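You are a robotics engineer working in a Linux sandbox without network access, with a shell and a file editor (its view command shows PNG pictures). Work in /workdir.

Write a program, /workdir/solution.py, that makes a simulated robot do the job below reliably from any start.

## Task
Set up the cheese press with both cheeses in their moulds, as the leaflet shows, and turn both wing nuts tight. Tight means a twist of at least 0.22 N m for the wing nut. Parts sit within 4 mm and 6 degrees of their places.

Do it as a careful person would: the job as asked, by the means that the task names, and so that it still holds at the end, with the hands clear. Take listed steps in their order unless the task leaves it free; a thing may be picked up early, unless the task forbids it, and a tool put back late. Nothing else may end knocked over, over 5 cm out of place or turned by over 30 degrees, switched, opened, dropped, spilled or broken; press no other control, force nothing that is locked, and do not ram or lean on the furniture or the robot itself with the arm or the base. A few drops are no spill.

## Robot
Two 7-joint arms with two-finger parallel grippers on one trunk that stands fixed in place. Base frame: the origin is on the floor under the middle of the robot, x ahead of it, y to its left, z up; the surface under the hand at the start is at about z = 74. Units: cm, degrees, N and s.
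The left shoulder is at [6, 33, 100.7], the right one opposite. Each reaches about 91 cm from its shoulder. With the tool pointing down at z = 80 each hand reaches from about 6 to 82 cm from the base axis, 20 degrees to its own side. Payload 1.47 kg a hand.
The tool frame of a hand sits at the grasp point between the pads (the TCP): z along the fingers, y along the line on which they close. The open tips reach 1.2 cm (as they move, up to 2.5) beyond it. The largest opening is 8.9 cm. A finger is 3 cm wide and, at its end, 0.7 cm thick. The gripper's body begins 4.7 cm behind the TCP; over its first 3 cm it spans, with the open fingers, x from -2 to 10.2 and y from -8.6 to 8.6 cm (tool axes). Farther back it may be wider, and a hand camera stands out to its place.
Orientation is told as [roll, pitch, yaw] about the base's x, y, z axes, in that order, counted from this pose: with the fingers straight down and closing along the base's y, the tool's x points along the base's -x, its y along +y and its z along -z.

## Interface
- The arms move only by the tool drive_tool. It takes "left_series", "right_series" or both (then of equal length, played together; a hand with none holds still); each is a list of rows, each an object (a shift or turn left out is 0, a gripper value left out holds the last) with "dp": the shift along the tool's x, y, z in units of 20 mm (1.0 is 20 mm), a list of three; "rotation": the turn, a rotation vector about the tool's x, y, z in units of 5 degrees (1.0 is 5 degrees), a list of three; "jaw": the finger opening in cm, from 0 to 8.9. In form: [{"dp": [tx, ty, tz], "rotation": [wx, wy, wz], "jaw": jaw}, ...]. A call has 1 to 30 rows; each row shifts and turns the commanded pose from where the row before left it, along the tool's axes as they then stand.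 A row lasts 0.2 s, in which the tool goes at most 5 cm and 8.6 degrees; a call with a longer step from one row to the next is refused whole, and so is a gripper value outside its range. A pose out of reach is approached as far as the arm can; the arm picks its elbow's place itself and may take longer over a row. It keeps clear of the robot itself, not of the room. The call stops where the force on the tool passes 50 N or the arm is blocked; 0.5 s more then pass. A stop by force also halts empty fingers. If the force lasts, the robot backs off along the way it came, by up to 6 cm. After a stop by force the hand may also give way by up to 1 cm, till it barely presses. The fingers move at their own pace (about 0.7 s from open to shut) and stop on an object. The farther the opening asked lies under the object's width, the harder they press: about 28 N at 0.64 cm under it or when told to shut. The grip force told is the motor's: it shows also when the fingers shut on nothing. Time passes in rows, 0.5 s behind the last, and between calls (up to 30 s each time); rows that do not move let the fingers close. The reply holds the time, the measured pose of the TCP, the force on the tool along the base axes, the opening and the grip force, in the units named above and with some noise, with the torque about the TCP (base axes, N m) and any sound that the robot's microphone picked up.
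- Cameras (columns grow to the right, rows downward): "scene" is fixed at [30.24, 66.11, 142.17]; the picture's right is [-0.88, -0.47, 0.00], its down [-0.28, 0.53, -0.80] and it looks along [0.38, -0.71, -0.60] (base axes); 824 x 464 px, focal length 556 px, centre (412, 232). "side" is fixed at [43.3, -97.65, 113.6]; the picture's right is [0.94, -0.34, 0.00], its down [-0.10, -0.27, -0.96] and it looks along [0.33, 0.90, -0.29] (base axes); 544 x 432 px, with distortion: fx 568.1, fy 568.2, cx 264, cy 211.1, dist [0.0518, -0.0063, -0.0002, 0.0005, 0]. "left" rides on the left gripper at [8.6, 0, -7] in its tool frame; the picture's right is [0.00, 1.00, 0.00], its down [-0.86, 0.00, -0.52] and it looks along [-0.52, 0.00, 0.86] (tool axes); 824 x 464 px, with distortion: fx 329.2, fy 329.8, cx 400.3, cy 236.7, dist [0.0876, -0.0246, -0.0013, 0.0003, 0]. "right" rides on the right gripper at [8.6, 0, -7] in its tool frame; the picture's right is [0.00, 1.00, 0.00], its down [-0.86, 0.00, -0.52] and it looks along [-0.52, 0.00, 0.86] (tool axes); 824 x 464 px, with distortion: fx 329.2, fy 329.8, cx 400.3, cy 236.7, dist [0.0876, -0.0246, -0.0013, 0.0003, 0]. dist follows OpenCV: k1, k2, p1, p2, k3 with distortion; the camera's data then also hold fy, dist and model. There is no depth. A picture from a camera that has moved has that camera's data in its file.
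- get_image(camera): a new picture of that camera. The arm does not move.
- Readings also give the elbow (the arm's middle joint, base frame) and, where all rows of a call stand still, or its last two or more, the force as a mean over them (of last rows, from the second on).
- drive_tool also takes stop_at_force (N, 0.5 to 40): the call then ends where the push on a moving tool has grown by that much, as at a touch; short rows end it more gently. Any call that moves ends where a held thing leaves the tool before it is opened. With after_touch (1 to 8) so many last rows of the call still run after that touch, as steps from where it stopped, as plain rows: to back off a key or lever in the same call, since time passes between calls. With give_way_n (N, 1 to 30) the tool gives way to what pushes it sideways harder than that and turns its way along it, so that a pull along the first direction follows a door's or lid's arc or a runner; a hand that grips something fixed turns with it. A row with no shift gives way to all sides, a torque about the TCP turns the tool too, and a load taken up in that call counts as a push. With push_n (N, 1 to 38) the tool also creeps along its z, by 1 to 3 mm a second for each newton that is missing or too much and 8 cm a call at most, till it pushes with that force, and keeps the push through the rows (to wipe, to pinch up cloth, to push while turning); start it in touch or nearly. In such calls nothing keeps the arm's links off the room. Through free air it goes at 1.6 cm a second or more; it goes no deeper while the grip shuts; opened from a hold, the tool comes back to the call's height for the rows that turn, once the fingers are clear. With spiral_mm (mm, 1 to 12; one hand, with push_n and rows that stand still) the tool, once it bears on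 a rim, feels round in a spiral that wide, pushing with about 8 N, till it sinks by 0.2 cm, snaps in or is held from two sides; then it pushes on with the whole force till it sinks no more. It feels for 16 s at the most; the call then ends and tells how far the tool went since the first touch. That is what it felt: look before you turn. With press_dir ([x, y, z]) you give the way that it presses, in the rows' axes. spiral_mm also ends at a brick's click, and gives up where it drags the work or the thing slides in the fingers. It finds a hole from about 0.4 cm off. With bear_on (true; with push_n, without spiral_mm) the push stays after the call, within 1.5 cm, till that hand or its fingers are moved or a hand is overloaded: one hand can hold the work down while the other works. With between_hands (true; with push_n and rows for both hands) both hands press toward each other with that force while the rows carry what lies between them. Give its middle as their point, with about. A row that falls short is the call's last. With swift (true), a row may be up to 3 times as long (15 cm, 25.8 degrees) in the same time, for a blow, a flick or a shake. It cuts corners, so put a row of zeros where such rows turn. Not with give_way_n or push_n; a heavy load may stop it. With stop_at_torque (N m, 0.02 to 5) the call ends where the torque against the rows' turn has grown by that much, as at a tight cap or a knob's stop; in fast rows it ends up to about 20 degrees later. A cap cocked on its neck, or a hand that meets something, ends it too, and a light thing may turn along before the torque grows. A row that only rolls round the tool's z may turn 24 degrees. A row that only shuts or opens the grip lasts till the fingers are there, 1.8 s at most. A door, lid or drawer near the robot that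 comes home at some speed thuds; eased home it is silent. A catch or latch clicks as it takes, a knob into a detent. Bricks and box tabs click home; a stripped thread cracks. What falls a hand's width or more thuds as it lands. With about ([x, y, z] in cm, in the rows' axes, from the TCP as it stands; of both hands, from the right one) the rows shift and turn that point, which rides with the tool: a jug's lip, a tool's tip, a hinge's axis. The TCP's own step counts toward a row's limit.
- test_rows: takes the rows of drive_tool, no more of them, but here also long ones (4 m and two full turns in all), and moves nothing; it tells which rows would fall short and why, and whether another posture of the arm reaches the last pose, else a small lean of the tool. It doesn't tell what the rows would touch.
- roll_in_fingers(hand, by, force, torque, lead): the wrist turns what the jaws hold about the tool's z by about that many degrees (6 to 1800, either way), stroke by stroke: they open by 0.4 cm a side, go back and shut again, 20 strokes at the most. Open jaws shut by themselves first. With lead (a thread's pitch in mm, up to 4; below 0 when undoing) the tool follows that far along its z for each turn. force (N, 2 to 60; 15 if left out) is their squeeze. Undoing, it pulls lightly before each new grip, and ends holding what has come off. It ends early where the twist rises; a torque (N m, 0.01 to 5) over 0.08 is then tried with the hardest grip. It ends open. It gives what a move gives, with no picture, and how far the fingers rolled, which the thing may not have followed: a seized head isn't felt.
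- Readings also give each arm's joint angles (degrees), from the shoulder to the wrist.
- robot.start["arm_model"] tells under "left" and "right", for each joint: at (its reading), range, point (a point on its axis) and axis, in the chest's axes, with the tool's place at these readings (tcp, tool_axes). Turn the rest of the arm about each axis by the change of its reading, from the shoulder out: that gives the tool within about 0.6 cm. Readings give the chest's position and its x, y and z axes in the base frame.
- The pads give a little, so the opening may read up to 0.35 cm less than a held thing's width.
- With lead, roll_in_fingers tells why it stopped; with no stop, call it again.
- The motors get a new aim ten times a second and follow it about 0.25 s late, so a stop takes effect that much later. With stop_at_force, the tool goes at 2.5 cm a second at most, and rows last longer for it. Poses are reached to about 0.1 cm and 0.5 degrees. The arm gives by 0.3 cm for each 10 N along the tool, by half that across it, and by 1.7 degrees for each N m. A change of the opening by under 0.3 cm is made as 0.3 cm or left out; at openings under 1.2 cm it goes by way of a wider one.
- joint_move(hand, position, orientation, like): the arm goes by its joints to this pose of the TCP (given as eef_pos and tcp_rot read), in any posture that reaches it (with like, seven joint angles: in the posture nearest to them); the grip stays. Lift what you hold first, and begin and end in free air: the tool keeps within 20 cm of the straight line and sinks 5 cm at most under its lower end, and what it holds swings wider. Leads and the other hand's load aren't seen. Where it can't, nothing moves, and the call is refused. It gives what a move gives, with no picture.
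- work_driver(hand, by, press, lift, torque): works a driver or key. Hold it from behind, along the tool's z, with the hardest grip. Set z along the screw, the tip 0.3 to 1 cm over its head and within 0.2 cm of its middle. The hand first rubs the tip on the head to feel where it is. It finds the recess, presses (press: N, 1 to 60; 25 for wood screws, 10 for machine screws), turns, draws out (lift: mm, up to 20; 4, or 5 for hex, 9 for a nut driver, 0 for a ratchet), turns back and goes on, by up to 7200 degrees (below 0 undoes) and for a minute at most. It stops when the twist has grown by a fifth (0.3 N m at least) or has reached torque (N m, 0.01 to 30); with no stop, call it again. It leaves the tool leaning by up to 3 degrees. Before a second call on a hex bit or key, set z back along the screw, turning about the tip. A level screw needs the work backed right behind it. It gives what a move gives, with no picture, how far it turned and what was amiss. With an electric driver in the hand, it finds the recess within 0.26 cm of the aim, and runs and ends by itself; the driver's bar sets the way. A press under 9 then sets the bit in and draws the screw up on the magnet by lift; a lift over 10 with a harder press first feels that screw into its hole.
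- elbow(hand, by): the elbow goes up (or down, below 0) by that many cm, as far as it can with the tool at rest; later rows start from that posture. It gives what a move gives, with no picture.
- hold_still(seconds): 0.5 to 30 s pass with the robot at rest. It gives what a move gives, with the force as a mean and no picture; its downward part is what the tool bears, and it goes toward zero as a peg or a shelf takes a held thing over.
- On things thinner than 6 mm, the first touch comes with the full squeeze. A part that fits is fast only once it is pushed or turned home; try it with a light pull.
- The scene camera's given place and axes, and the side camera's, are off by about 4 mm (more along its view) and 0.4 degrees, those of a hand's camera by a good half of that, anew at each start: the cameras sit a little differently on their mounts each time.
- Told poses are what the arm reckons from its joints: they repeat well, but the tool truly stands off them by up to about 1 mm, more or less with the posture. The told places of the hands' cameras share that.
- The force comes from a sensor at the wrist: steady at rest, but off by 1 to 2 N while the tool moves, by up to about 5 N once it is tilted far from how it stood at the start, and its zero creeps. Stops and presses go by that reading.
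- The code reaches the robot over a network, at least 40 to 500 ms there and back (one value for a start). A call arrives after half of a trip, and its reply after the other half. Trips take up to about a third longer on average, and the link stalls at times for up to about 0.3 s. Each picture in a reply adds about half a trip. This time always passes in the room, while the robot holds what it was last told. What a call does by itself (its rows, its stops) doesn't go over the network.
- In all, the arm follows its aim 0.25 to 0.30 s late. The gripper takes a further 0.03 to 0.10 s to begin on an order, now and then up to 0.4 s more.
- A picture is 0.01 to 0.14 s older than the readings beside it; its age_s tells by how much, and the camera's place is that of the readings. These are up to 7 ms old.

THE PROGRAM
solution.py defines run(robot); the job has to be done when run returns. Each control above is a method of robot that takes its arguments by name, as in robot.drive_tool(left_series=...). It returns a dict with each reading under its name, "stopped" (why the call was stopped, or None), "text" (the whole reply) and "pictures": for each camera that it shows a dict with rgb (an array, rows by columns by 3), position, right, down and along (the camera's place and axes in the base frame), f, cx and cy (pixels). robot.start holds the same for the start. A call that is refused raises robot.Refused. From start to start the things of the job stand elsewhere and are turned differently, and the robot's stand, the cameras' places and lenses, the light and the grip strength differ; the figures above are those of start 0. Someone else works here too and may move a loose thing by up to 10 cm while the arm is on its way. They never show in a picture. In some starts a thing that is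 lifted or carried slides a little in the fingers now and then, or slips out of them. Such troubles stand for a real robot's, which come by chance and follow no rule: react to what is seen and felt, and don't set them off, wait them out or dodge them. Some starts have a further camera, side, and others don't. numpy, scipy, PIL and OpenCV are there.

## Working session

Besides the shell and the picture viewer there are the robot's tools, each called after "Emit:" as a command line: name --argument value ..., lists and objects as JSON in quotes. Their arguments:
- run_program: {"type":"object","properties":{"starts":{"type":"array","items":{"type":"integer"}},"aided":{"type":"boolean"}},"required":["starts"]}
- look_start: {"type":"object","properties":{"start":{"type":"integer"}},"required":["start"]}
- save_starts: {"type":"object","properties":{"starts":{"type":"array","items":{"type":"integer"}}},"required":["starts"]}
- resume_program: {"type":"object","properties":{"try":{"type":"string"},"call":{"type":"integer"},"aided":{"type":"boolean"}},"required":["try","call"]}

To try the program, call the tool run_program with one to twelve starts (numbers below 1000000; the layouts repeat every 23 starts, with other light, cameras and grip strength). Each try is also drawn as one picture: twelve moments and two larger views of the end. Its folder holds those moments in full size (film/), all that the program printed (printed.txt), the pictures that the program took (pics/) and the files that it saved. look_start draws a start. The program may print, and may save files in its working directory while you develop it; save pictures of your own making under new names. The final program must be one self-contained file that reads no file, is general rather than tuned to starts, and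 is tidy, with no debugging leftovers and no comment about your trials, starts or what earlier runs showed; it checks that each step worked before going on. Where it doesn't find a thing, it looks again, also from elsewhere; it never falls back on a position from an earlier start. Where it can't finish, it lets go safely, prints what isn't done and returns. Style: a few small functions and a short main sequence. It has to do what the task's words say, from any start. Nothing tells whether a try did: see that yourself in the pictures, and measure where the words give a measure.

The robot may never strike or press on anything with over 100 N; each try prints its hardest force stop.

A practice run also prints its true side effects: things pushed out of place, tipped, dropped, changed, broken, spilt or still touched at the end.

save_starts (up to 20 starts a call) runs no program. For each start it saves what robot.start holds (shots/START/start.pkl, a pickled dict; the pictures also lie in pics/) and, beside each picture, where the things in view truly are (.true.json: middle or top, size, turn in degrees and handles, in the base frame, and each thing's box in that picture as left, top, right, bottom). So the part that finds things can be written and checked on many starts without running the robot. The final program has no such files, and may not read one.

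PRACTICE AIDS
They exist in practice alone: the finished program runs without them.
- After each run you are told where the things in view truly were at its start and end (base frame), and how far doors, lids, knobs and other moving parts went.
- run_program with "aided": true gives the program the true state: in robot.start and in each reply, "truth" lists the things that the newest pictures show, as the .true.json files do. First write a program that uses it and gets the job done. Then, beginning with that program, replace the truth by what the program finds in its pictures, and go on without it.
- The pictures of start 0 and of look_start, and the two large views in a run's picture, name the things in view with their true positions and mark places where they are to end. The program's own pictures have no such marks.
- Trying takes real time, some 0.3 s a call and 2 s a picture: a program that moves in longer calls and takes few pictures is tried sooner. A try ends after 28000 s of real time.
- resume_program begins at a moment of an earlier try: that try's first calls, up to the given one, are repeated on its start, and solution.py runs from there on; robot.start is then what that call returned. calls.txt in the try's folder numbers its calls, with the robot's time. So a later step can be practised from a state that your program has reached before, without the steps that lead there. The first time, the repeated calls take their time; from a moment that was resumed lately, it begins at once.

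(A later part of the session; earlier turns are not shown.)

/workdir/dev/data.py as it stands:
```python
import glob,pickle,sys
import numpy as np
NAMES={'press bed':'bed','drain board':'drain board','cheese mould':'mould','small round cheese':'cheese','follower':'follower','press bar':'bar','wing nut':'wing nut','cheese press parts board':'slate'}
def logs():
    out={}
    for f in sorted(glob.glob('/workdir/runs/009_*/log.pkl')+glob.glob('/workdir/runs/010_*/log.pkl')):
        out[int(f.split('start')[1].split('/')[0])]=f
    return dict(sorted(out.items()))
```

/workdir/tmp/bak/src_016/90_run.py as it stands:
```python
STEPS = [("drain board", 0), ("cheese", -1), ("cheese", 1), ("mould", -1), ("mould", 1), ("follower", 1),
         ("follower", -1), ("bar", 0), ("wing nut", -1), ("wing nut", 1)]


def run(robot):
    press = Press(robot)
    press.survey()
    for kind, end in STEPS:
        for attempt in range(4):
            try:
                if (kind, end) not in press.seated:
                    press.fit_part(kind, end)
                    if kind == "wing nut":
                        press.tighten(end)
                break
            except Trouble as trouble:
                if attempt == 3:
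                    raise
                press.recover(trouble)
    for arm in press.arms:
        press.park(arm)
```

```bash
cd /workdir; cat src/70_press.py src/90_run.py
```

```text
# ---------------------------------------------------------------- the press

RING = BED_TOP + BOARD_TOP
# For each kind's place: its height over the slate, how deep the part goes into it, and how far it is from the middle
PLACES = {"drain board": (BED_TOP, 0.5, 0), "cheese": (RING, 0.6, RING_X), "mould": (RING, 3.6, RING_X),
          "follower": (RING + 3.6, 2.0, RING_X), "bar": (RING + 8.4, ROD_TOP - RING - 8.4, 0),
          "wing nut": (ROD_TOP - 0.65, 0.65, ROD_X)}
GUIDES = {"drain board": ["bed"], "cheese": ["drain board"], "mould": ["drain board", "cheese"], "follower": ["mould"],
          "bar": ["bed"], "wing nut": ["bar", "bed"]}        # the parts that show where a place is
BAR_TOP = SLATE + PLACES["bar"][0] + 1.6
PITCH = 0.125           # of the rods' thread
TIGHT = 0.32            # the twist given to a nut, well over the 0.22 N m asked for
FORK, PLAY = 2.2, 28    # the opening that takes a nut loosely, and the angle that its wings then have either way


def place_path(kind, tool):
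    """The poses in which a held part is compared with its place, is about to enter it and is in it."""
    depth, aside = PLACES[kind][1], tool[:3, 1] * np.sign(-tool[0, 1]) if kind == "bar" else np.cross(tool[:3, 1], Z)
    return [shift(3.7 * unit(aside) + (depth + 2) * Z) @ tool, shift(0, 0, depth + 0.6) @ tool, tool]


class Press(Hands):
    """The press as it is put together. A place is a kind and an end: 1 left, -1 right, 0 the middle."""

    def __init__(self, robot):
        super().__init__(robot)
        self.seated = {}

    def loose(self, kind):
        return [part for part in self.all(kind) if part not in self.seated.values()]

    def guides(self, kind, end):
        return [self.seated[name, end] if name in ROUND else self.one(name) for name in GUIDES[kind]]

    def seat(self, kind, end):
        """Where a part is to go."""
        height, _, out = PLACES[kind]
        middles = [guide.at + guide.pose[:3, 0] * np.sign(guide.pose[1, 0]) * end * out * (guide.kind not in ROUND)
                   for guide in self.guides(kind, end)]
        return shift(*np.mean(middles, 0)[:2], SLATE + height) @ turn(Z, heading(self.one("bed").pose[:3, 0]))

    def refit_built_in(self, part, view):
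        """Refits a part of the press, which stands level at its known height; gives its support."""
        believed = part.pose
        if not self.refit(part, [view], levels=[SLATE + PLACES.get(part.kind, [0])[0]], doubt=1):
            part.pose = believed
        return part.support

    # ---- planning

    def best_entry(self, arm, part, goal, lean):
        """The cost of putting the part at the goal with that lean, and the best azimuth."""
        kind = part.kind
        azimuths = ANY_SIDE if kind == "wing nut" else GRIPS[kind].azimuths
        start = turn(Z, -30) if kind == "wing nut" else np.eye(4)      # a nut is turned on from there

        def awkwardness(azimuth):
            hold = inv(grasp(kind, azimuth, lean))
            return self.awkwardness(arm, place_path(kind, goal @ inv(hold)), GRIPS[kind].width + 0.8, part, hold)

        return cheapest(azimuths, lambda azimuth: arm.strain(goal @ start @ grasp(kind, azimuth, lean)), awkwardness)

    def plan(self, parts, goal, arms):
        """Which arm takes which of the parts to the goal, with what lean and from which azimuths; or None."""
        def guess(option):
            arm, part, lean = option
            return ((lean - GRIPS[part.kind].lean) / 12) ** 2 + norm(part.at - arm.pivots[0]) / 10

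        def ends(option):
            arm, part, lean = option
            taking, azimuths[option, 0] = self.best_grasp(arm, part, lean)
            putting, azimuths[option, 1] = self.best_entry(arm, part, goal, lean) if taking < np.inf else (0, None)
            return taking + putting

        azimuths = {}
        _, best = cheapest(product(arms, [part for part in parts if not lying(part)], LEANS), guess, ends)
        return best and (*best, azimuths[best, 0], azimuths[best, 1])

    # ---- putting parts in

    def compare(self, arm, end):
        """Finds in one picture how the held part sits in the fingers, and where its place is."""
        part, view = arm.load, View(arm)
        slides = [shift(0, 0, -sag) @ turn(arm.pose[:3, 1], degrees) for sag in (0, 1.2) for degrees in range(-20, 21, 4)]
        if not self.refit(part, [view], 0.9, slides, [part.at[2]]):
            raise Trouble(f"the {part.kind} is not seen in the fingers")
        arm.hold = inv(arm.pose) @ part.pose
        guides = self.guides(part.kind, end)
        for guide in guides:
            self.refit_built_in(guide, view)
        if not seen(guides[0]):
            raise Trouble("the press is not seen where it was", self.one("bed"))

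    def lower(self, arm, home):
        """Lowers the held part till it bears, feeling round for the way in if need be; tells whether it is home."""
        slack = min(0.5, PLACES[arm.load.kind][1] * 0.6)
        if arm.feel(shift(0, 0, -0.5) @ home) > 0.5 + slack:
            arm.play([STILL] * 3, push_n=8, spiral_mm=4, press_dir=(-arm.pose[2, :3]).tolist())
        return arm.pose[2, 3] < home[2, 3] + slack

    def insert(self, arm, end, azimuth):
        """Brings the held part to its place and into it."""
        kind = arm.load.kind

        def path():
            turned = turn(Z, azimuth - heading(np.cross(Z, inv(arm.hold)[:3, 1])))
            goal = self.seat(kind, end) @ (turned if end else turn(Z, 180 * (turned[0, 0] < 0)))
            return place_path(kind, goal @ inv(arm.hold))

        self.travel(arm, path()[0])
        for _ in range(2):
            self.compare(arm, end)
            look, entry, home = path()
            arm.line(shift(0, 0, look[2, 3] - entry[2, 3]) @ entry, 1)
            arm.glide(entry)
            if self.lower(arm, home):
                return
            arm.line(shift(0, 0, look[2, 3] - arm.pose[2, 3]) @ arm.pose, 1)
            arm.line(look, 1)
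        raise Trouble(f"the {kind} does not go into its place", self.one("bed"))

    def check_seated(self, arm, part, end):
        """Looks whether a part that was let go sits in its place."""
        view = View(arm)
        part.pose = shift(*part.at[:2], self.seat(part.kind, end)[2, 3]) @ turn(Z, heading(part.pose[:3, 0]))
        support = self.refit_built_in(part, view)
        self.refit_built_in(self.guides(part.kind, end)[0], view)
        if support < 0.35 or norm(part.at - self.seat(part.kind, end)[:3, 3]) > 0.33:
            raise Trouble(f"the {part.kind} does not sit in its place", part)

    def start_thread(self, arm):
        """Presses the held nut on its rod, gives it the first part of a turn and tries it with a light pull."""
        nut = arm.load
        arm.play([STILL] * 4, push_n=5)
        arm.line(shift(nut.at) @ turn(Z, -60) @ shift(-nut.at) @ arm.pose, stop_at_torque=0.15)
        started = arm.pose
        if arm.feel(shift(0, 0, 1) @ started, 6) < 0.4:
            raise Trouble("the wing nut has not taken the thread")
        arm.line(started, 0.3)

    def fit_part(self, kind, end):
        """Takes a part of the kind and puts it in its place at that end."""
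        goal, own = self.seat(kind, end), self.arms[end < 0]
        arms, parts = self.arms, self.loose(kind)
        if kind == "wing nut":
            arms, parts = [own], [max(parts, key=lambda nut: nut.at[1] * end)]
        for _ in range(6):
            plan = self.plan(parts, goal, arms)
            if plan:
                break
            self.bring_to_hand(parts[0], own)
        else:
            raise Trouble(f"there is no way to take the {kind} to its place")
        arm, part, lean, taking, putting = plan
        self.take(arm, part, partial(grasping, azimuth=taking, lean=lean))
        self.insert(arm, end, putting)
        if kind == "wing nut":
            self.start_thread(arm)
        self.release(arm)
        if kind != "wing nut":
            self.check_seated(arm, part, end)
        self.seated[kind, end] = part

    # ---- turning the nuts

    def straddle(self, arm, nut):
        """Brings the open fingers down on both sides of a nut's wings."""
        def tool():
            bearing, wings = arm.bearing(nut.at), np.r_[nut.at[:2], BAR_TOP + 1.7]
            twist = (heading(nut.pose[:3, 0]) - bearing + 60) % 180 - 60
            for lean in range(0, 16, 3):
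                pose = put(pointing(bearing, lean), wings) @ turn(Z, -twist) @ shift(0, 0, -1.5)
                if arm.posture(shift(0, 0, 3) @ pose) is not None:
                    return pose
            raise Trouble("the wing nut is out of reach")

        self.rise(arm)
        arm.jaws(5.8)
        self.travel(arm, shift(0, 0, 3) @ tool())
        believed, turns = nut.pose, [turn(Z, degrees) for degrees in range(-40, 41, 8)]
        if not self.refit(nut, [View(arm)], 0.6, turns, [nut.at[2]], doubt=1):
            nut.pose = believed
            raise Trouble("the wing nut is not seen on its rod", self.one("bed"))
        arm.line(shift(0, 0, 3) @ tool())
        arm.glide(tool())

    def stroke(self, arm, nut):
        """Turns a nut on by up to half a turn, with the fingers as a loose fork; tells whether it has come tight."""
        zero, start = arm.read("ft_torque")[2], arm.twist(arm.pose)
        arm.jaws(FORK)
        if arm.roll(start + 115, 22 if nut.at[2] > BAR_TOP + 0.2 else 4, stop_at_torque=0.12):
            while arm.read("ft_torque")[2] - zero < TIGHT and arm.twist(arm.pose) > -150:
                arm.roll(1, 2)
        tight = arm.read("ft_torque")[2] - zero >= TIGHT
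        turned = (heading(nut.pose[:3, 0]) - heading(arm.pose[:3, 0]) - PLAY + 15) % 180 - 15
        turned += 180 * (start - arm.twist(arm.pose) - turned > 120)
        nut.pose = put(turn(Z, -turned) @ nut.pose, nut.at - PITCH * turned / 360 * Z)
        arm.jaws(5.8)
        return tight

    def turn_down(self, end, height):
        """Turns a nut till it is down at the height or tight; tells whether it is tight, and how far it went."""
        arm, nut = self.arms[end < 0], self.seated["wing nut", end]
        self.straddle(arm, nut)
        start, tight = nut.at[2], self.stroke(arm, nut)
        while not tight and nut.at[2] > height:
            arm.roll(-180 - PLAY, 23)
            tight = self.stroke(arm, nut)
        arm.line(shift(0, 0, 3) @ arm.pose, 1)
        if tight and nut.at[2] > BAR_TOP + 0.35:
            raise Trouble("the wing nut binds above the bar")
        return tight, start - nut.at[2]

    def tighten(self):
        """Runs one nut down to the bar, so that the bar stays level, then tightens both in turn till neither gives."""
        self.turn_down(1, BAR_TOP + 0.1)
        for count, end in enumerate((-1, 1) * 4):
            tight, way = self.turn_down(end, BAR_TOP - 0.55)
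            if not tight:
                raise Trouble("a wing nut turns on without coming tight")
            if count > 1 and way < PITCH / 12:
                return
        raise Trouble("the wing nuts do not stay tight")

    # ---- when a step has failed

    def recover(self, trouble):
        """Gets back to empty hands and known places."""
        for arm in self.arms:
            if arm.load:
                self.set_down(arm, arm)
        part, bed = getattr(trouble, "lost", None), self.one("bed")
        if part is bed:
            before = bed.pose
            self.search(bed)
            bed.pose = bed.pose @ turn(Z, 180 * (bed.pose[:3, 0] @ before[:3, 0] < 0))
            for built_in in self.seated.values():
                built_in.pose = bed.pose @ inv(before) @ built_in.pose
        elif part:
            for end in BOTH:        # what was lost over its place has most likely dropped into it
                if (part.kind, end) not in self.seated and norm((part.at - self.seat(part.kind, end)[:3, 3])[:2]) < 0.6:
                    part.pose = put(part.pose, np.r_[part.at[:2], SLATE + PLACES[part.kind][0]])
            self.search(part)


# ---------------------------------------------------------------- the job

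ORDER = [("drain board", 0), ("cheese", -1), ("cheese", 1), ("mould", -1), ("mould", 1), ("follower", 1),
         ("follower", -1), ("bar", 0), ("wing nut", -1), ("wing nut", 1)]


def persist(robot, press, step, attempts=8):
    """Does a step, putting things right after each failure; gives the last trouble if it can't be done."""
    trouble = None
    for _ in range(attempts):
        try:
            if trouble and "leaflet" in [part.kind for part in press.parts]:
                press.recover(trouble)
            return step()
        except (Trouble, robot.Refused) as failure:
            failure.lost = getattr(failure, "lost", None)
            trouble = failure
    return trouble


def clear_hands(press):
    for arm in press.arms:
        if arm.load:
            press.set_down(arm, arm)
        press.park(arm)


def run(robot):
    press = Press(robot)
    steps = [("finding the parts", press.survey)]
    steps += [(f"the {['', 'left ', 'right '][end]}{kind}", partial(press.fit_part, kind, end)) for kind, end in ORDER]
    steps += [("tightening the wing nuts", press.tighten)]
    for index, (_, step) in enumerate(steps):
        trouble = persist(robot, press, step)
        if trouble:
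            print(f"Stopped because {trouble}. Not done: {', '.join(name for name, _ in steps[index:])}.")
            break
    if persist(robot, press, partial(clear_hands, press), 3):
        print("Not done: moving the hands clear.")
```

```bash
cd /workdir; cat src/30_vision.py; cat dev/tail.py dev/sim.py dev/lg.sh dev/tq.py dev/mk.py dev/ed.py
```

```text
# ---------------------------------------------------------------- seeing

# Colours, from the logs of red / green, green / blue and brightness, all relative to the slate.
COLOURS = {
    "slate": lambda r, y, v: (abs(r) < 0.08) & (abs(y) < 0.1) & (abs(v) < 0.5),
    "cheese": lambda r, y, v: (y > 0.1) & (y > 2.2 * r) & (y < 0.42) & (v > 0.25),
    "mould": lambda r, y, v: (r < 0.09) & (y < 0.11) & (v > 0.25),
    "follower": lambda r, y, v: (r > 0.16) & (r > y - 0.03) & (v < 0.2),
    **dict.fromkeys(["bar", "drain board"], lambda r, y, v: (r > 0.1) & (y > r) & (y < 0.46) & (v > -0.3)),
    **dict.fromkeys(["bed", "wing nut"], lambda r, y, v: (y > 0.62) & (y > 2.5 * r) & (v > -0.9)),
}
DIRECTIONS = 8


@dataclass(eq=False)
class Part:
    kind: str
    pose: np.ndarray
    support: float = 0.0        # the share of its edges that the last fit found

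    @property
    def shape(self):
        return SHAPES[self.kind]

    @property
    def at(self):
        return self.pose[:3, 3]

    @property
    def points(self):
        return apply(self.pose, self.shape.points)

    @property
    def middle(self):
        return self.points.mean(0)

    @property
    def tilt(self):
        return angle(self.pose[:3, 2], Z)


class View:
    """An undistorted picture of a hand's camera."""

    def __init__(self, arm):
        picture = arm.robot.get_image(camera=arm.side)["pictures"][arm.side]
        self.arm, self.tool = arm, arm.pose
        self.fingers = Shape([block(*(b - a)[:2] / 2, a[2], b[2], *(a + b)[:2] / 2)
                              for a, b in np.array(hand_boxes(arm.gap)[:8])])
        self.told = shift(picture["position"])
        self.told[:3, :3] = np.transpose([picture[name] for name in ("right", "down", "along")])
        self.lens = np.array([[picture["f"], 0, picture["cx"]], [0, picture.get("fy", picture["f"]), picture["cy"]],
                              [0, 0, 1]])
        self.size = picture["rgb"].shape[1::-1]
        maps = cv2.initUndistortRectifyMap(self.lens, np.array(picture.get("dist", np.zeros(5))), None, self.lens,
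                                           self.size, cv2.CV_32FC1)
        self.valid = cv2.remap(np.pad(np.ones(np.subtract(self.size[::-1], 12), np.uint8), 6), *maps, cv2.INTER_NEAREST)
        rgb = cv2.remap(picture["rgb"], *maps, cv2.INTER_CUBIC, borderMode=cv2.BORDER_REPLICATE)
        self.rgb = cv2.GaussianBlur(rgb.astype(np.float32), (0, 0), 0.7)
        self.lab = cv2.cvtColor(self.rgb / 255, cv2.COLOR_RGB2Lab)
        self.cache = {}

    @property
    def pose(self):
        return self.told @ self.arm.mount

    @property
    def eye(self):
        return self.pose[:3, 3]

    def project(self, points):
        scaled = apply(inv(self.pose), points) @ self.lens.T
        return scaled[:, :2] / np.maximum(scaled[:, 2:], 1e-3)

    def normals(self, points, tangents):
        return unit(self.project(points + 0.01 * tangents) - self.project(points) + 1e-9)[:, ::-1] * [1, -1]

    def grey(self):
        """The middle colour of the greyish pixels, most of which are slate."""
        pixels = self.rgb[::4, ::4].reshape(-1, 3) + 1
        return np.median(pixels[(pixels.max(1) < 1.35 * pixels.min(1)) & (abs(pixels.mean(1) - 130) < 70)], 0)

    def coloured(self, kind):
        """For each pixel, how far off the nearest one of the kind's colour is."""
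        r, g, b = np.log((self.rgb + 1) / self.arm.grey).transpose(2, 0, 1)
        mask = cv2.medianBlur(COLOURS[kind](r - g, g - b, g).astype(np.uint8), 3)
        return cv2.distanceTransform(1 - mask, cv2.DIST_L2, 3)

    def edges(self, kind):
        """The distance map of the kind's colour, and a stack of maps of the edges beside it, one for each direction."""
        if kind not in self.cache:
            far = self.coloured(kind)
            du, dv = (cv2.Sobel(self.lab, cv2.CV_32F, i, 1 - i, scale=1 / 8) for i in (1, 0))
            cos, sin = (du * du - dv * dv).sum(2), 2 * (du * dv).sum(2)
            gain = np.clip(np.hypot(cos, sin) ** 0.5 / 2.5 - 0.2, 0, 1) * np.clip(2 - far / 3, 0, 1) * self.valid
            double = np.arctan2(sin, cos)
            stack = [cv2.GaussianBlur(gain * np.maximum(np.cos(double - a), 0) ** 2, (0, 0), 1.5)
                     for a in np.arange(DIRECTIONS, dtype=np.float32) * 2 * np.pi / DIRECTIONS]
            self.cache = {kind: (far, np.vstack(stack))}
        return self.cache[kind]

    def trace(self, part, others, width):
        """Looks for the part's edges within about width pixels. Gives points, normals, misses and weights.
        Close by, where a pixel is finer than the shapes are true, coarser pixels are counted."""
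        index = part.shape.seen_from(apply(inv(part.pose), self.eye))
        points = apply(part.pose, part.shape.points[index])
        clear = sample(self.valid, self.project(points)[None], cv2.INTER_NEAREST)[0] > 0
        for pose, shape in [(self.tool, self.fingers)] + [(p.pose, p.shape) for p in others if p is not part]:
            clear &= ~shape.hides(apply(inv(pose), self.eye), apply(inv(pose), points), 0.1 * (shape is self.fingers) - 0.02)
        index, points = index[clear], points[clear]
        if len(index) < 8:
            return np.zeros((0, 3)), np.zeros((0, 2)), np.zeros(0), np.zeros(0)
        normals = self.normals(points, part.shape.tangents[index] @ part.pose[:3, :3].T)
        coarse = max(1, 26 / np.median(norm(points - self.eye, axis=1)))
        width *= coarse
        steps = np.arange(-3 * width - 2, 3 * width + 2.01, 0.5)
        line = self.project(points)[:, None] + normals[:, None] * steps[:, None]
        profile = np.mean([sample(self.lab, line + k * normals[:, None, ::-1] * [1, -1], cv2.INTER_CUBIC)
                           for k in (-1.5, 0, 1.5)], 0)
        strength = np.where(part.shape.dark[index, None],
                            np.maximum(profile[:, :-8, 0] + profile[:, 8:, 0] - 2 * profile[:, 4:-4, 0], 0) / 2,
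                            norm(profile[:, 5:-3] - profile[:, 3:-5], axis=2))
        before, here, after, steps = strength[:, :-2], strength[:, 1:-1], strength[:, 2:], steps[5:-5]
        merit = (here > before) * (here >= after) * np.minimum(here, 6) * np.exp(-0.5 * (steps / width) ** 2)
        best = np.arange(len(index)), merit.argmax(1)
        fine = 0.25 * (before - after)[best] / np.minimum((before - 2 * here + after)[best], -1e-6)
        weights = np.clip((here[best] - 0.7) / 3, 0, 1) * (merit[best] > 0)
        return points, normals / coarse, (steps[best[1]] + fine.clip(-1, 1)) / coarse, weights


def sample(image, pixels, method=cv2.INTER_LINEAR):
    return cv2.remap(image, pixels.astype(np.float32), None, method)


def match(kind, views, poses, offsets):
    """How well each pose, shifted by each offset, fits the edges: the mean of its two best views.
    No view holds the whole slate, so for it all views count."""
    shape, scores = SHAPES[kind], np.zeros((len(views), len(poses), len(offsets)), np.float32)
    for view, score in zip(views, scores):
        far, stack = view.edges(kind)
        middles = apply(poses[0], shape.points.mean(0)) + offsets
        ranges = norm(middles - view.eye, axis=1)
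        reach = np.ptp(shape.points, axis=0).max() * 0.4 * view.lens[0, 0] / ranges
        near = sample(1e4 - far, view.project(middles)[None], cv2.INTER_NEAREST)[0] > 1e4 - reach
        near = np.flatnonzero(near | (kind == "slate"))
        if not len(near):
            continue
        camera = view.lens @ inv(view.pose)[:3]
        moved = (offsets[near] @ camera[:, :3].T).astype(np.float32).T[:, :, None]
        for pose, row in zip(poses, score):
            typical = shift(offsets[ranges.argmin()]) @ pose
            index = shape.seen_from(apply(inv(typical), view.eye))
            index = index[np.linspace(0, len(index) - 1, 70).astype(int)]
            normals = view.normals(apply(typical, shape.points[index]), shape.tangents[index] @ pose[:3, :3].T)
            layer = np.round(heading(normals.T) / 180 * DIRECTIONS) % DIRECTIONS * view.size[1]
            u, v, w = moved + apply(camera, apply(pose, shape.points[index])).astype(np.float32).T[:, None]
            v = np.clip(v / w, 0, view.size[1] - 1) + layer.astype(np.float32)
            row[near] = cv2.remap(stack, u / w, v, cv2.INTER_NEAREST).mean(1)
    return np.sort(scores, 0)[0 if kind == "slate" else -2:].mean(0)


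def fit(parts, views, others=(), widths=(3, 2, 1.2, 1, 1), arms=(), resting=()):
    """Moves the parts, and the camera mounts of the arms given, till their edges meet those in the views.
    The resting ones keep their tilt and nearly their height."""
    loose = list(parts) + list(arms)
    first = [part.pose for part in parts]
    firmness = [[1, 1, 25 * len(views), 1e3, 1e3, 0.15] if part in resting else [1, 1, 1, 0.15, 0.15, 0.15] for part in parts]
    trust = np.diag(np.ravel(firmness + [[2] * 6] * len(arms))) ** 2
    for width in widths:
        slopes, misses, weights = [], [], []
        for i, part in enumerate(parts):
            traces = [(view, *view.trace(part, others, width)) for view in views]
            found = np.concatenate([weight * (abs(miss) < 1) for _, _, _, miss, weight in traces])
            part.support = found.sum() / (len(found) + 10)
            for view, points, normals, miss, weight in traces:
                pull = np.stack([((view.project(points + 1e-3 * a) - view.project(points)) * normals).sum(1)
                                 for a in (X, Y, Z)], 1) * 1e3
                slope = np.zeros((len(points), len(loose), 6))
                slope[:, i] = np.c_[pull, np.radians(np.cross(points - part.at, pull))]
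                if view.arm in arms:
                    axes = view.pose[:3, :3]
                    slope[:, loose.index(view.arm)] = -np.c_[pull @ axes, np.radians(np.cross(points - view.eye, pull)) @ axes]
                slopes.append(slope.reshape(-1, 6 * len(loose)))
                misses.append(miss)
                weights.append(weight ** 2)
        slope, miss, weight = map(np.concatenate, (slopes, misses, weights))
        back = np.concatenate([between(p.pose, pose) for p, pose in zip(parts, first)]
                              + [between(arm.mount, np.eye(4)) for arm in arms])
        step = np.zeros(len(back))
        for _ in range(5):
            weighted = slope.T * weight / (1 + ((slope @ step - miss) / (0.5 * width)) ** 2)
            step = np.linalg.solve(weighted @ slope + trust, weighted @ miss + trust @ back)
        for part, change in zip(parts, step.reshape(-1, 6)):
            part.pose = nudge(part.pose, change)
        for arm, change in zip(arms, step.reshape(-1, 6)[len(parts):]):
            arm.mount = arm.mount @ nudge(np.eye(4), change)


def grid(step, *reach):
    axes = [np.arange(-int(r / step), int(r / step) + 1) * step for r in reach]
    return np.stack(np.meshgrid(*axes), -1).reshape(-1, 3)


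def best_fit(kind, views, poses, offsets, others, tries=4):
    """Fits the part from the best few matches and gives the fit that finds most of its edges."""
    scores, found = match(kind, views, poses, offsets), []
    for _ in range(tries):
        i, j = np.unravel_index(scores.argmax(), scores.shape)
        scores[i, norm(offsets - offsets[j], axis=1) < 0.5] = 0
        found.append(Part(kind, shift(offsets[j]) @ poses[i]))
        fit(found[-1:], views, others)
    return max(found, key=lambda part: part.support)




# ================================================================ development tail
import pickle, time, base64, traceback
np.set_printoptions(suppress=True, linewidth=200, precision=2)
NAMES={'press bed':'bed','drain board':'drain board','cheese mould':'mould','small round cheese':'cheese','follower':'follower','press bar':'bar','wing nut':'wing nut','cheese press parts board':'slate'}
MID={'bed':7.55,'drain board':1.9,'mould':2.8,'cheese':1.8,'follower':2.4,'bar':.8,'wing nut':1.2,'slate':.45}
LOG=open('log.txt','w'); DEPTH=[0]; VIEWS=[]
def log(*a): print('%4d %5.0f'%(Proxy.n,Arm.reading.get('time',0)),'  '*DEPTH[0],*a,file=LOG,flush=True)
def err(part):
    T=[t for t in Proxy.truth if NAMES.get(t['name'])==part.kind]
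    if not T: return ''
    c=apply(part.pose,Z*MID[part.kind]); t=min(T,key=lambda t:norm(c-t['centre']))
    dy=(heading(part.pose[:3,0])-t['yaw']+90)%180-90 if part.kind not in ROUND else 0
    return 'err %s yaw %.1f tilt %.0f'%(c-t['centre'],dy,t['tilt'])
def show(p): return '%s %s y%.1f t%.1f s%.2f %s'%(p.kind,p.at,heading(p.pose[:3,0]),p.tilt,p.support,err(p))
class Proxy:
    n=0; truth=[]
    def __init__(s,r): s.r=r; s.Refused=r.Refused; s.start=r.start
    def __getattr__(s,name):
        def f(**k):
            Proxy.n+=1
            try: o=getattr(s.r,name)(**k)
            except s.r.Refused as e: log('REFUSED',name,k if name=='joint_move' else '',e); raise
            Proxy.truth=o.get('truth',Proxy.truth)
            for l in o.get('text','').split('\n'):
                if 'heard' in l: log(l); print(Proxy.n,l)
            if name!='get_image' and (o['stopped'] or VERBOSE or 'spiral_mm' in k):
                h=k.get('hand') or ('left' if 'left_series' in k else 'right')
                log('.',name[:5],h[0],{a:b for a,b in k.items() if a.startswith(('stop','push','spir','give'))},o[h+'_eef_pos'],'gap',o[h+'_finger_gap'],o[h+'_grasp_force'],'F',o[h+'_contact_force'],'T',o[h+'_ft_torque'],(o['stopped'] or '')[:75],o['text'][:200].split('\n')[0] if 'spiral_mm' in k else '')
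            return o
        return f
def wrap(cls,name,after=None,before=None):
    inner=getattr(cls,name)
    def f(s,*a,**k):
        if before: before(s,*a,**k); DEPTH[0]+=1
        try: r=inner(s,*a,**k)
        except Trouble as e:
            if not getattr(e,'told',0): log('TROUBLE in',name,e); print(Proxy.n,'trouble',name,e); e.told=1
            raise
        finally:
            if before: DEPTH[0]-=1
        if after: after(s,r,*a,**k)
        return r
    setattr(cls,name,f)
def overlay(v,parts,name):
    im=cv2.resize(v.rgb[:,:,::-1].clip(0,255).astype(np.uint8),None,fx=1.5,fy=1.5,interpolation=cv2.INTER_CUBIC)
    for p in parts:
        if p.kind in('slate','leaflet'): continue
        P,n,m,w=v.trace(p,parts,1)
        for (a,b),mm,ww in zip((v.project(P)+.5)*1.5-.5,m,w): cv2.circle(im,(int(round(a)),int(round(b))),1,(0,255,0) if abs(mm)<1 and ww>.3 else (0,0,255),-1)
    cv2.imwrite(name,im,[cv2.IMWRITE_JPEG_QUALITY,80])
INCAND=[0]
def after_refit(s,r,part,views,*a,**k):
    if INCAND[0]: return
    log('refit',show(part))
    if len(views)==1: overlay(views[0],s.parts,'v%04d.jpg'%views[0].n)
def after_view(s,r,arm): s.n=Proxy.n; VIEWS.append(dict(n=s.n,side=arm.side,tool=s.tool,gap=arm.gap,truth=Proxy.truth))
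wrap(View,'__init__',after_view)
wrap(Bench,'refit',after_refit)
def cand_before(s,*a,**k): INCAND[0]=1
def cand_after(s,r,*a,**k): INCAND[0]=0; log('candidate',show(r))
wrap(Bench,'best_candidate',cand_after,cand_before)
wrap(Bench,'search',None,lambda s,p:(log('search',p.kind),print(Proxy.n,'search',p.kind)))
wrap(Press,'plan',lambda s,r,*a,**k:log('plan',r and (r[0].side,r[1].at,r[2:])))
wrap(Arm,'feel',lambda s,r,*a,**k:log('feel left %.2f'%r,s.load and show(s.load)))
def checkpoint(s,*a,**k):
    log('==',*a)
    state=dict(parts=s.parts,seated=s.seated,arms=[(x.mount,x.grey) for x in s.arms],model=s.arms[0].robot.start['arm_model'],n=Proxy.n)
    state['parts']=[(p.kind,p.pose,p.support) for p in s.parts]; state['seated']={k:s.parts.index(p) for k,p in s.seated.items()}
    pickle.dump(state,open('ck%04d.pkl'%Proxy.n,'wb'))
wrap(Press,'fit_part',None,checkpoint); wrap(Press,'tighten',None,checkpoint)
_fit=Press.fit_part
Press.fit_part=lambda s,k,e:None if (k,e) in s.seated else _fit(s,k,e)
def tn(): return [(t['centre'][2],t['yaw']) for t in Proxy.truth if t['name']=='wing nut' and t['centre'][2]>85]+[(t['centre'],t['tilt']) for t in Proxy.truth if t['name']=='press bar']
wrap(Press,'stroke',lambda s,r,arm,nut:log('stroke',arm.side[0],'z %.2f yaw %.0f'%(nut.at[2]+1.2,heading(nut.pose[:3,0])),r,tn()))
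wrap(Press,'turn_down',lambda s,r,*a:log('turned',r),lambda s,*a:log('turn_down',*a))
wrap(Bench,'examine',lambda s,r,part,v:r or (log('examine failed'),overlay(v,s.parts,'v%04d.jpg'%v.n)))
wrap(Arm,'roll',lambda s,r,d,*a,**k:(r or 0<d<5) and log('roll %.0f'%d,'tw %.0f'%s.twist(s.pose),'T',s.read('ft_torque'),'F',s.read('contact_force'),s.gap,r))
for name in [n for n in ('take','insert','release','check_seated','inspect','shove','set_down','start_thread','recover','look_again') if hasattr(Press,n)]:
    wrap(Press,name,None,(lambda n:lambda s,*a,**k:log(n))(name))
final_run=run
def run(robot):
    t0=time.time(); robot=Proxy(robot)
    if RESUME:
        state=pickle.loads(base64.b64decode(RESUME)); robot.start=dict(robot.start,arm_model=state['model']); Proxy.n=state['n']
        def survey(s):
            s.parts=[Part(*p) for p in state['parts']]; s.seated={k:s.parts[i] for k,i in state['seated'].items()}
            for x,(m,g) in zip(s.arms,state['arms']): x.mount,x.grey=m,g
        Bench.survey=survey
    try: (EXPERIMENT if 'EXPERIMENT' in globals() else final_run)(robot)
    except Exception: print(traceback.format_exc()[-500:]); log(traceback.format_exc())
    pickle.dump(VIEWS,open('views.pkl','wb'))
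    print('calls',Proxy.n,'sim',Arm.reading['time'],'real %.0f'%(time.time()-t0))
exec(open('/workdir/dev/off.py').read())
import re
class FakeRobot: pass
def layouts():
    out={};N={'cheese mould':'mould','cheese press parts b':'slate','drain board':'drain board','follower':'follower','press bar':'bar','press bed':'bed','small round cheese':'cheese','wing nut':'wing nut'}
    for l in open('/workdir/tmp/lay.txt'):
        if not l.startswith(' '): k=int(l.split()[0]); out[k]=[]; continue
        m=re.match(r'\s+(.*?) \[(.*?)\] \[(.*?)\] (\S+) (\S+)',l)
        if not m or m[1] not in N: continue
        out[k].append((N[m[1]],np.array(eval(m[2])),float(m[4]),float(m[5])))
    out[15].append(('slate',np.array([65.5,-9.5,74.4]),-90,0)); out[19].append(('slate',np.array([64.4,5.3,74.4]),-91,0))
    return out
LAY=layouts()
def world(k):
    r=FakeRobot(); r.start=pickle.load(open(f'/workdir/shots/{k}/start.pkl','rb')); p=Press(r)
    for kind,c,yaw,tilt in LAY[k]:
        if kind in('slate','bed'): yaw%=180
        if kind=='wing nut': pose=shift(c)@turn(Z,yaw)@turn(X,tilt)@shift(0,0,-1.2)
        elif kind=='slate': pose=shift(c[0],c[1],74)@turn(Z,yaw)
        else: pose=shift(c[0],c[1],74.9)@turn(Z,yaw)
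        p.parts.append(Part(kind,pose,1))
    p.parts.append(Part('leaflet',p.one('slate').pose))
    return p
def restore(path):
    st=pickle.load(open(path,'rb')); r=FakeRobot(); r.start=dict(pickle.load(open('/workdir/shots/0/start.pkl','rb')),arm_model=st['model']); p=Press(r)
    p.parts=[Part(*x) for x in st['parts']]; p.seated={k:p.parts[i] for k,i in st['seated'].items()}
    for x,(m,g) in zip(p.arms,st['arms']): x.mount,x.grey=m,g
    return p
def rooms(p,points,without=()):
    out={'table':points[:,2].min()-TABLE}
    for part in p.parts:
        if part not in without:
            local=apply(inv(part.pose),points); r=min(s.distance(local) for s in part.shape.solids)
            if r<1.5: out[part.kind+'%.0f'%part.at[1]]=round(r,2)
    return out
import json
def run_views(run,first=0):
    """views of a dev run, with calibrated mounts"""
    d=f'/workdir/runs/{run}/'; ck=sorted(glob.glob(d+'ck*.pkl')); st=pickle.load(open(ck[0],'rb'))
    arms={s:FakeArm(s) for s in('left','right')}
    for s,(m,g) in zip(arms,st['arms']): arms[s].mount,arms[s].grey=m,g
    recs=pickle.load(open(d+'views.pkl','rb'))
    files=sorted(f for f in glob.glob(d+'pics/*.png') if not os.path.basename(f).startswith('000_'))[-len(recs):]
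    for r,f in zip(recs,files):
        if r['n']<first: continue
        j=json.load(open(f[:-3]+'json')); pic=dict(j,rgb=cv2.imread(f)[:,:,::-1].copy())
        v=arms[r['side']].view(dict(r,pic=pic,tag='')); v.n=r['n']; yield v
import os
def true_parts(v):
    out=[]
    for t in v.rec['truth']:
        kind=NAMES.get(t['name'])
        if kind and kind!='slate' and t['tilt']==0: out.append(Part(kind,shift(np.array(t['centre'])-Z*MID[kind]-Z*0.05*(kind=='bed')*-1)@turn(Z,t['yaw'])))
    return out
#!/bin/bash
# lg.sh run from to
awk -v a=${2:-0} -v b=${3:-99999} '$1>=a && $1<=b' /workdir/runs/$1/log.txt | grep -v " \. joint" | grep -v "take$\|insert$\|release$\|check_seated$" | grep -v "the force on the tool changed" | sed -e 's/  */ /g' | cut -c1-170
import sys,re
for run in sys.argv[1:]:
    print('==',run); row=[]
    for l in open(f'/workdir/runs/{run}/log.txt'):
        m=re.search(r'roll (\d+) tw (-?\d+) T \[(.*?)\].*\] (\S+) (True|False)',l)
        if m: row.append(('S%s:'%m[2] if m[5]=='True' else '')+'%d'%round(100*float(m[3].split()[2])))
        if ' stroke ' in l and (row or 'True' in l):
            if len(row)>40: row=row[:12]+['..%d..'%(len(row)-22)]+row[-10:]
            print(' '.join(row)); row=[]; print('  ',re.sub(' +',' ',l.strip())[:130])
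        if 'turned' in l: print('  ',re.sub(r' +|np\.\w*64|np\.',' ',l.strip())[:60])
"""mk.py [final] [-v] [ck=path] [x=experiment.py]"""
import sys,glob,base64
a=sys.argv[1:]
s=''.join(open(f).read() for f in sorted(glob.glob('/workdir/src/*.py')))
if 'final' not in a:
    ck=[x[3:] for x in a if x.startswith('ck=')]
    s+='\nVERBOSE=%r\nRESUME=%r\n'%('-v' in a,base64.b64encode(open(ck[0],'rb').read()) if ck else None)
    s+=open('/workdir/dev/tail.py').read()
    for x in a:
        if x.startswith('x='): s+=open(x[2:]).read()
compile(s,'solution.py','exec')
open('/workdir/solution.py','w').write(s)
def sub(path, old, new, count=1):
    path='/workdir/'+path
    s=open(path).read()
    assert old in s, (path, old)
    open(path,'w').write(s.replace(old,new,count))
```

```bash
cd /workdir; ls runs | tail -12; ls runs/019_start5 | head -60; nproc; tail -c 1500 runs/019_start5/printed.txt
```

```text
015_start12
015_start5
016_start0
016_start1
016_start12
016_start5
017_start0
018_start5
019_start0
019_start1
019_start12
019_start5
calls.txt
ck0027.pkl
ck0047.pkl
ck0068.pkl
ck0090.pkl
ck0108.pkl
ck0129.pkl
ck0152.pkl
ck0174.pkl
ck0195.pkl
ck0216.pkl
ck0264.pkl
ck0291.pkl
ck0316.pkl
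ck0321.pkl
ck0327.pkl
ck0333.pkl
ck0339.pkl
ck0345.pkl
film
film.png
log.txt
pics
printed.txt
solution.py
v0032.jpg
v0041.jpg
v0047.jpg
v0053.jpg
v0062.jpg
v0068.jpg
v0075.jpg
v0084.jpg
v0090.jpg
v0097.jpg
v0113.jpg
v0122.jpg
v0129.jpg
v0135.jpg
v0144.jpg
v0152.jpg
v0159.jpg
v0168.jpg
v0174.jpg
v0180.jpg
v0189.jpg
v0195.jpg
v0201.jpg
v0209.jpg
v0216.jpg
v0222.jpg
v0228.jpg
v0247.jpg
v0255.jpg
v0271.jpg
v0277.jpg
v0296.jpg
v0302.jpg
v0321.jpg
v0327.jpg
2
102 heard: thud
102 trouble insert the mould slipped out of the fingers
102 search mould
285 heard: thud
285 trouble set_down the wing nut slipped out of the fingers
285 search wing nut
309 trouble take the fingers did not close on the wing nut as they should
309 search wing nut
321 trouble shove the wing nut can't be got at
327 trouble shove the wing nut can't be got at
333 trouble shove the wing nut can't be got at
339 trouble shove the wing nut can't be got at
345 trouble shove the wing nut can't be got at
351 trouble shove the wing nut can't be got at
Stopped because the wing nut can't be got at. Not done: the left wing nut, tightening the wing nuts.
calls 353 sim 876.5 real 971
```

```bash
cd /workdir; dev/lg.sh 019_start5 262 330; cat dev/off.py | head -30
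```

```text
 264 687 == wing nut 1
 264 687 plan None
 264 687 inspect
 271 701 refit wing nut [58.49 39.51 75.79] y18.6 t88.2 s0.80 err [ 0.07 -0.03 0.03] yaw 0.6 tilt 90
 277 714 refit wing nut [58.41 39.53 75.85] y18.4 t91.8 s0.91 err [-0.02 -0.01 0.01] yaw 0.4 tilt 90
 280 722 feel left 0.43 None
 283 727 set_down
 285 731 heard: thud
 285 733 TROUBLE in set_down the wing nut slipped out of the fingers
 285 733 recover
 285 733 search wing nut
 291 743 refit wing nut [58.49 34.27 96.96] y14.4 t81.6 s0.04 err [ 5.03 -9.07 21.63] yaw 77.4 tilt 137
 291 743 candidate wing nut [54.4 42.77 76.4 ] y-63.6 t137.7 s0.85 err [0.01 0.02 0.01] yaw -0.6 tilt 137
 291 743 == wing nut 1
 291 743 plan None
 291 743 inspect
 296 755 refit wing nut [54.42 42.69 77.29] y-64.1 t137.9 s0.72 err [ 0.02 -0.04 0.9 ] yaw -1.1 tilt 137
 302 771 refit wing nut [54.05 42.48 77.03] y-62.0 t132.2 s0.62 err [-0.45 -0.27 0.72] yaw 1.0 tilt 137
 305 779 feel left 0.43 None
 309 786 TROUBLE in take the fingers did not close on the wing nut as they should
 309 786 recover
 309 786 search wing nut
 316 799 refit wing nut [54.06 42.89 77.03] y-70.5 t132.2 s0.32 err [-0.41 -1.24 1.32] yaw 5.5 tilt 90
 316 799 candidate wing nut [54.86 44.05 74.91] y-76.1 t90.0 s0.77 err [-0.01 0.06 0.01] yaw -0.1 tilt 90
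 316 799 == wing nut 1
 316 799 plan None
 316 799 inspect
 321 810 refit wing nut [54.81 44.1 74.89] y-76.2 t86.5 s0.78 err [-0.05 0.11 0.07] yaw -0.2 tilt 90
 321 810 shove
 321 810 TROUBLE in shove the wing nut can't be got at
 321 810 recover
 321 810 == wing nut 1
 321 810 plan None
 321 810 inspect
 327 822 refit wing nut [54.78 44.08 74.89] y-76.1 t86.7 s0.79 err [-0.08 0.08 0.06] yaw -0.1 tilt 90
 327 822 shove
 327 822 TROUBLE in shove the wing nut can't be got at
 327 822 recover
 327 822 == wing nut 1
 327 822 plan None
 327 822 inspect
import sys,time,pickle; sys.path[:0]=['/workdir/dev']
from data import *
import glob
for f in sorted(glob.glob('/workdir/src/[1-8]*.py')): exec(compile(open(f).read(),f,'exec'))
np.set_printoptions(suppress=True,linewidth=200,precision=2)
class FakeArm:
    def __init__(s,side): s.side=side; s.mount=np.eye(4); s.robot=s
    def get_image(s,camera): return {'pictures':{camera:s.rec['pic']}}
    def view(s,rec):
        s.rec=rec; s.pose=rec['tool']; s.gap=rec['gap']; v=View(s); v.rec=rec; v.tag=rec['tag']; return v
def load(k):
    L=pickle.load(open(logs()[k],'rb')); arms={s:FakeArm(s) for s in('left','right')}
    V=[arms[l['side']].view(l) for l in L]
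    for a in arms.values(): a.grey=np.median([v.grey() for v in V if v.arm is a and v.tag=='survey'],0)
    return arms,V
MID={'bed':7.55,'drain board':1.9,'mould':2.8,'cheese':1.8,'follower':2.4,'bar':.8,'wing nut':1.2,'slate':.45}
def err(part,truth):
    T=[t for t in truth if NAMES.get(t['name'])==part.kind]
    if not T: return None
    c=apply(part.pose,Z*MID[part.kind]); t=min(T,key=lambda t:norm(c-t['centre']))
    dy=(heading(part.pose[:3,0])-t['yaw']+90)%180-90 if part.kind not in('cheese','mould','follower') else 0
    return np.r_[c-t['centre'],dy,part.tilt-t['tilt']]
def draw(v,parts,scale=1):
    im=cv2.resize(v.rgb[:,:,::-1].clip(0,255).astype(np.uint8),None,fx=scale,fy=scale,interpolation=cv2.INTER_CUBIC)
    for p in parts:
        P,n,m,w=v.trace(p,parts,1)
        for (a,b),mm,ww in zip((v.project(P)+.5)*scale-.5,m,w): cv2.circle(im,(int(round(a)),int(round(b))),1 if scale>1.5 else 0,(0,255,0) if abs(mm)<1 and ww>.3 else (0,0,255),-1)
    return im
```

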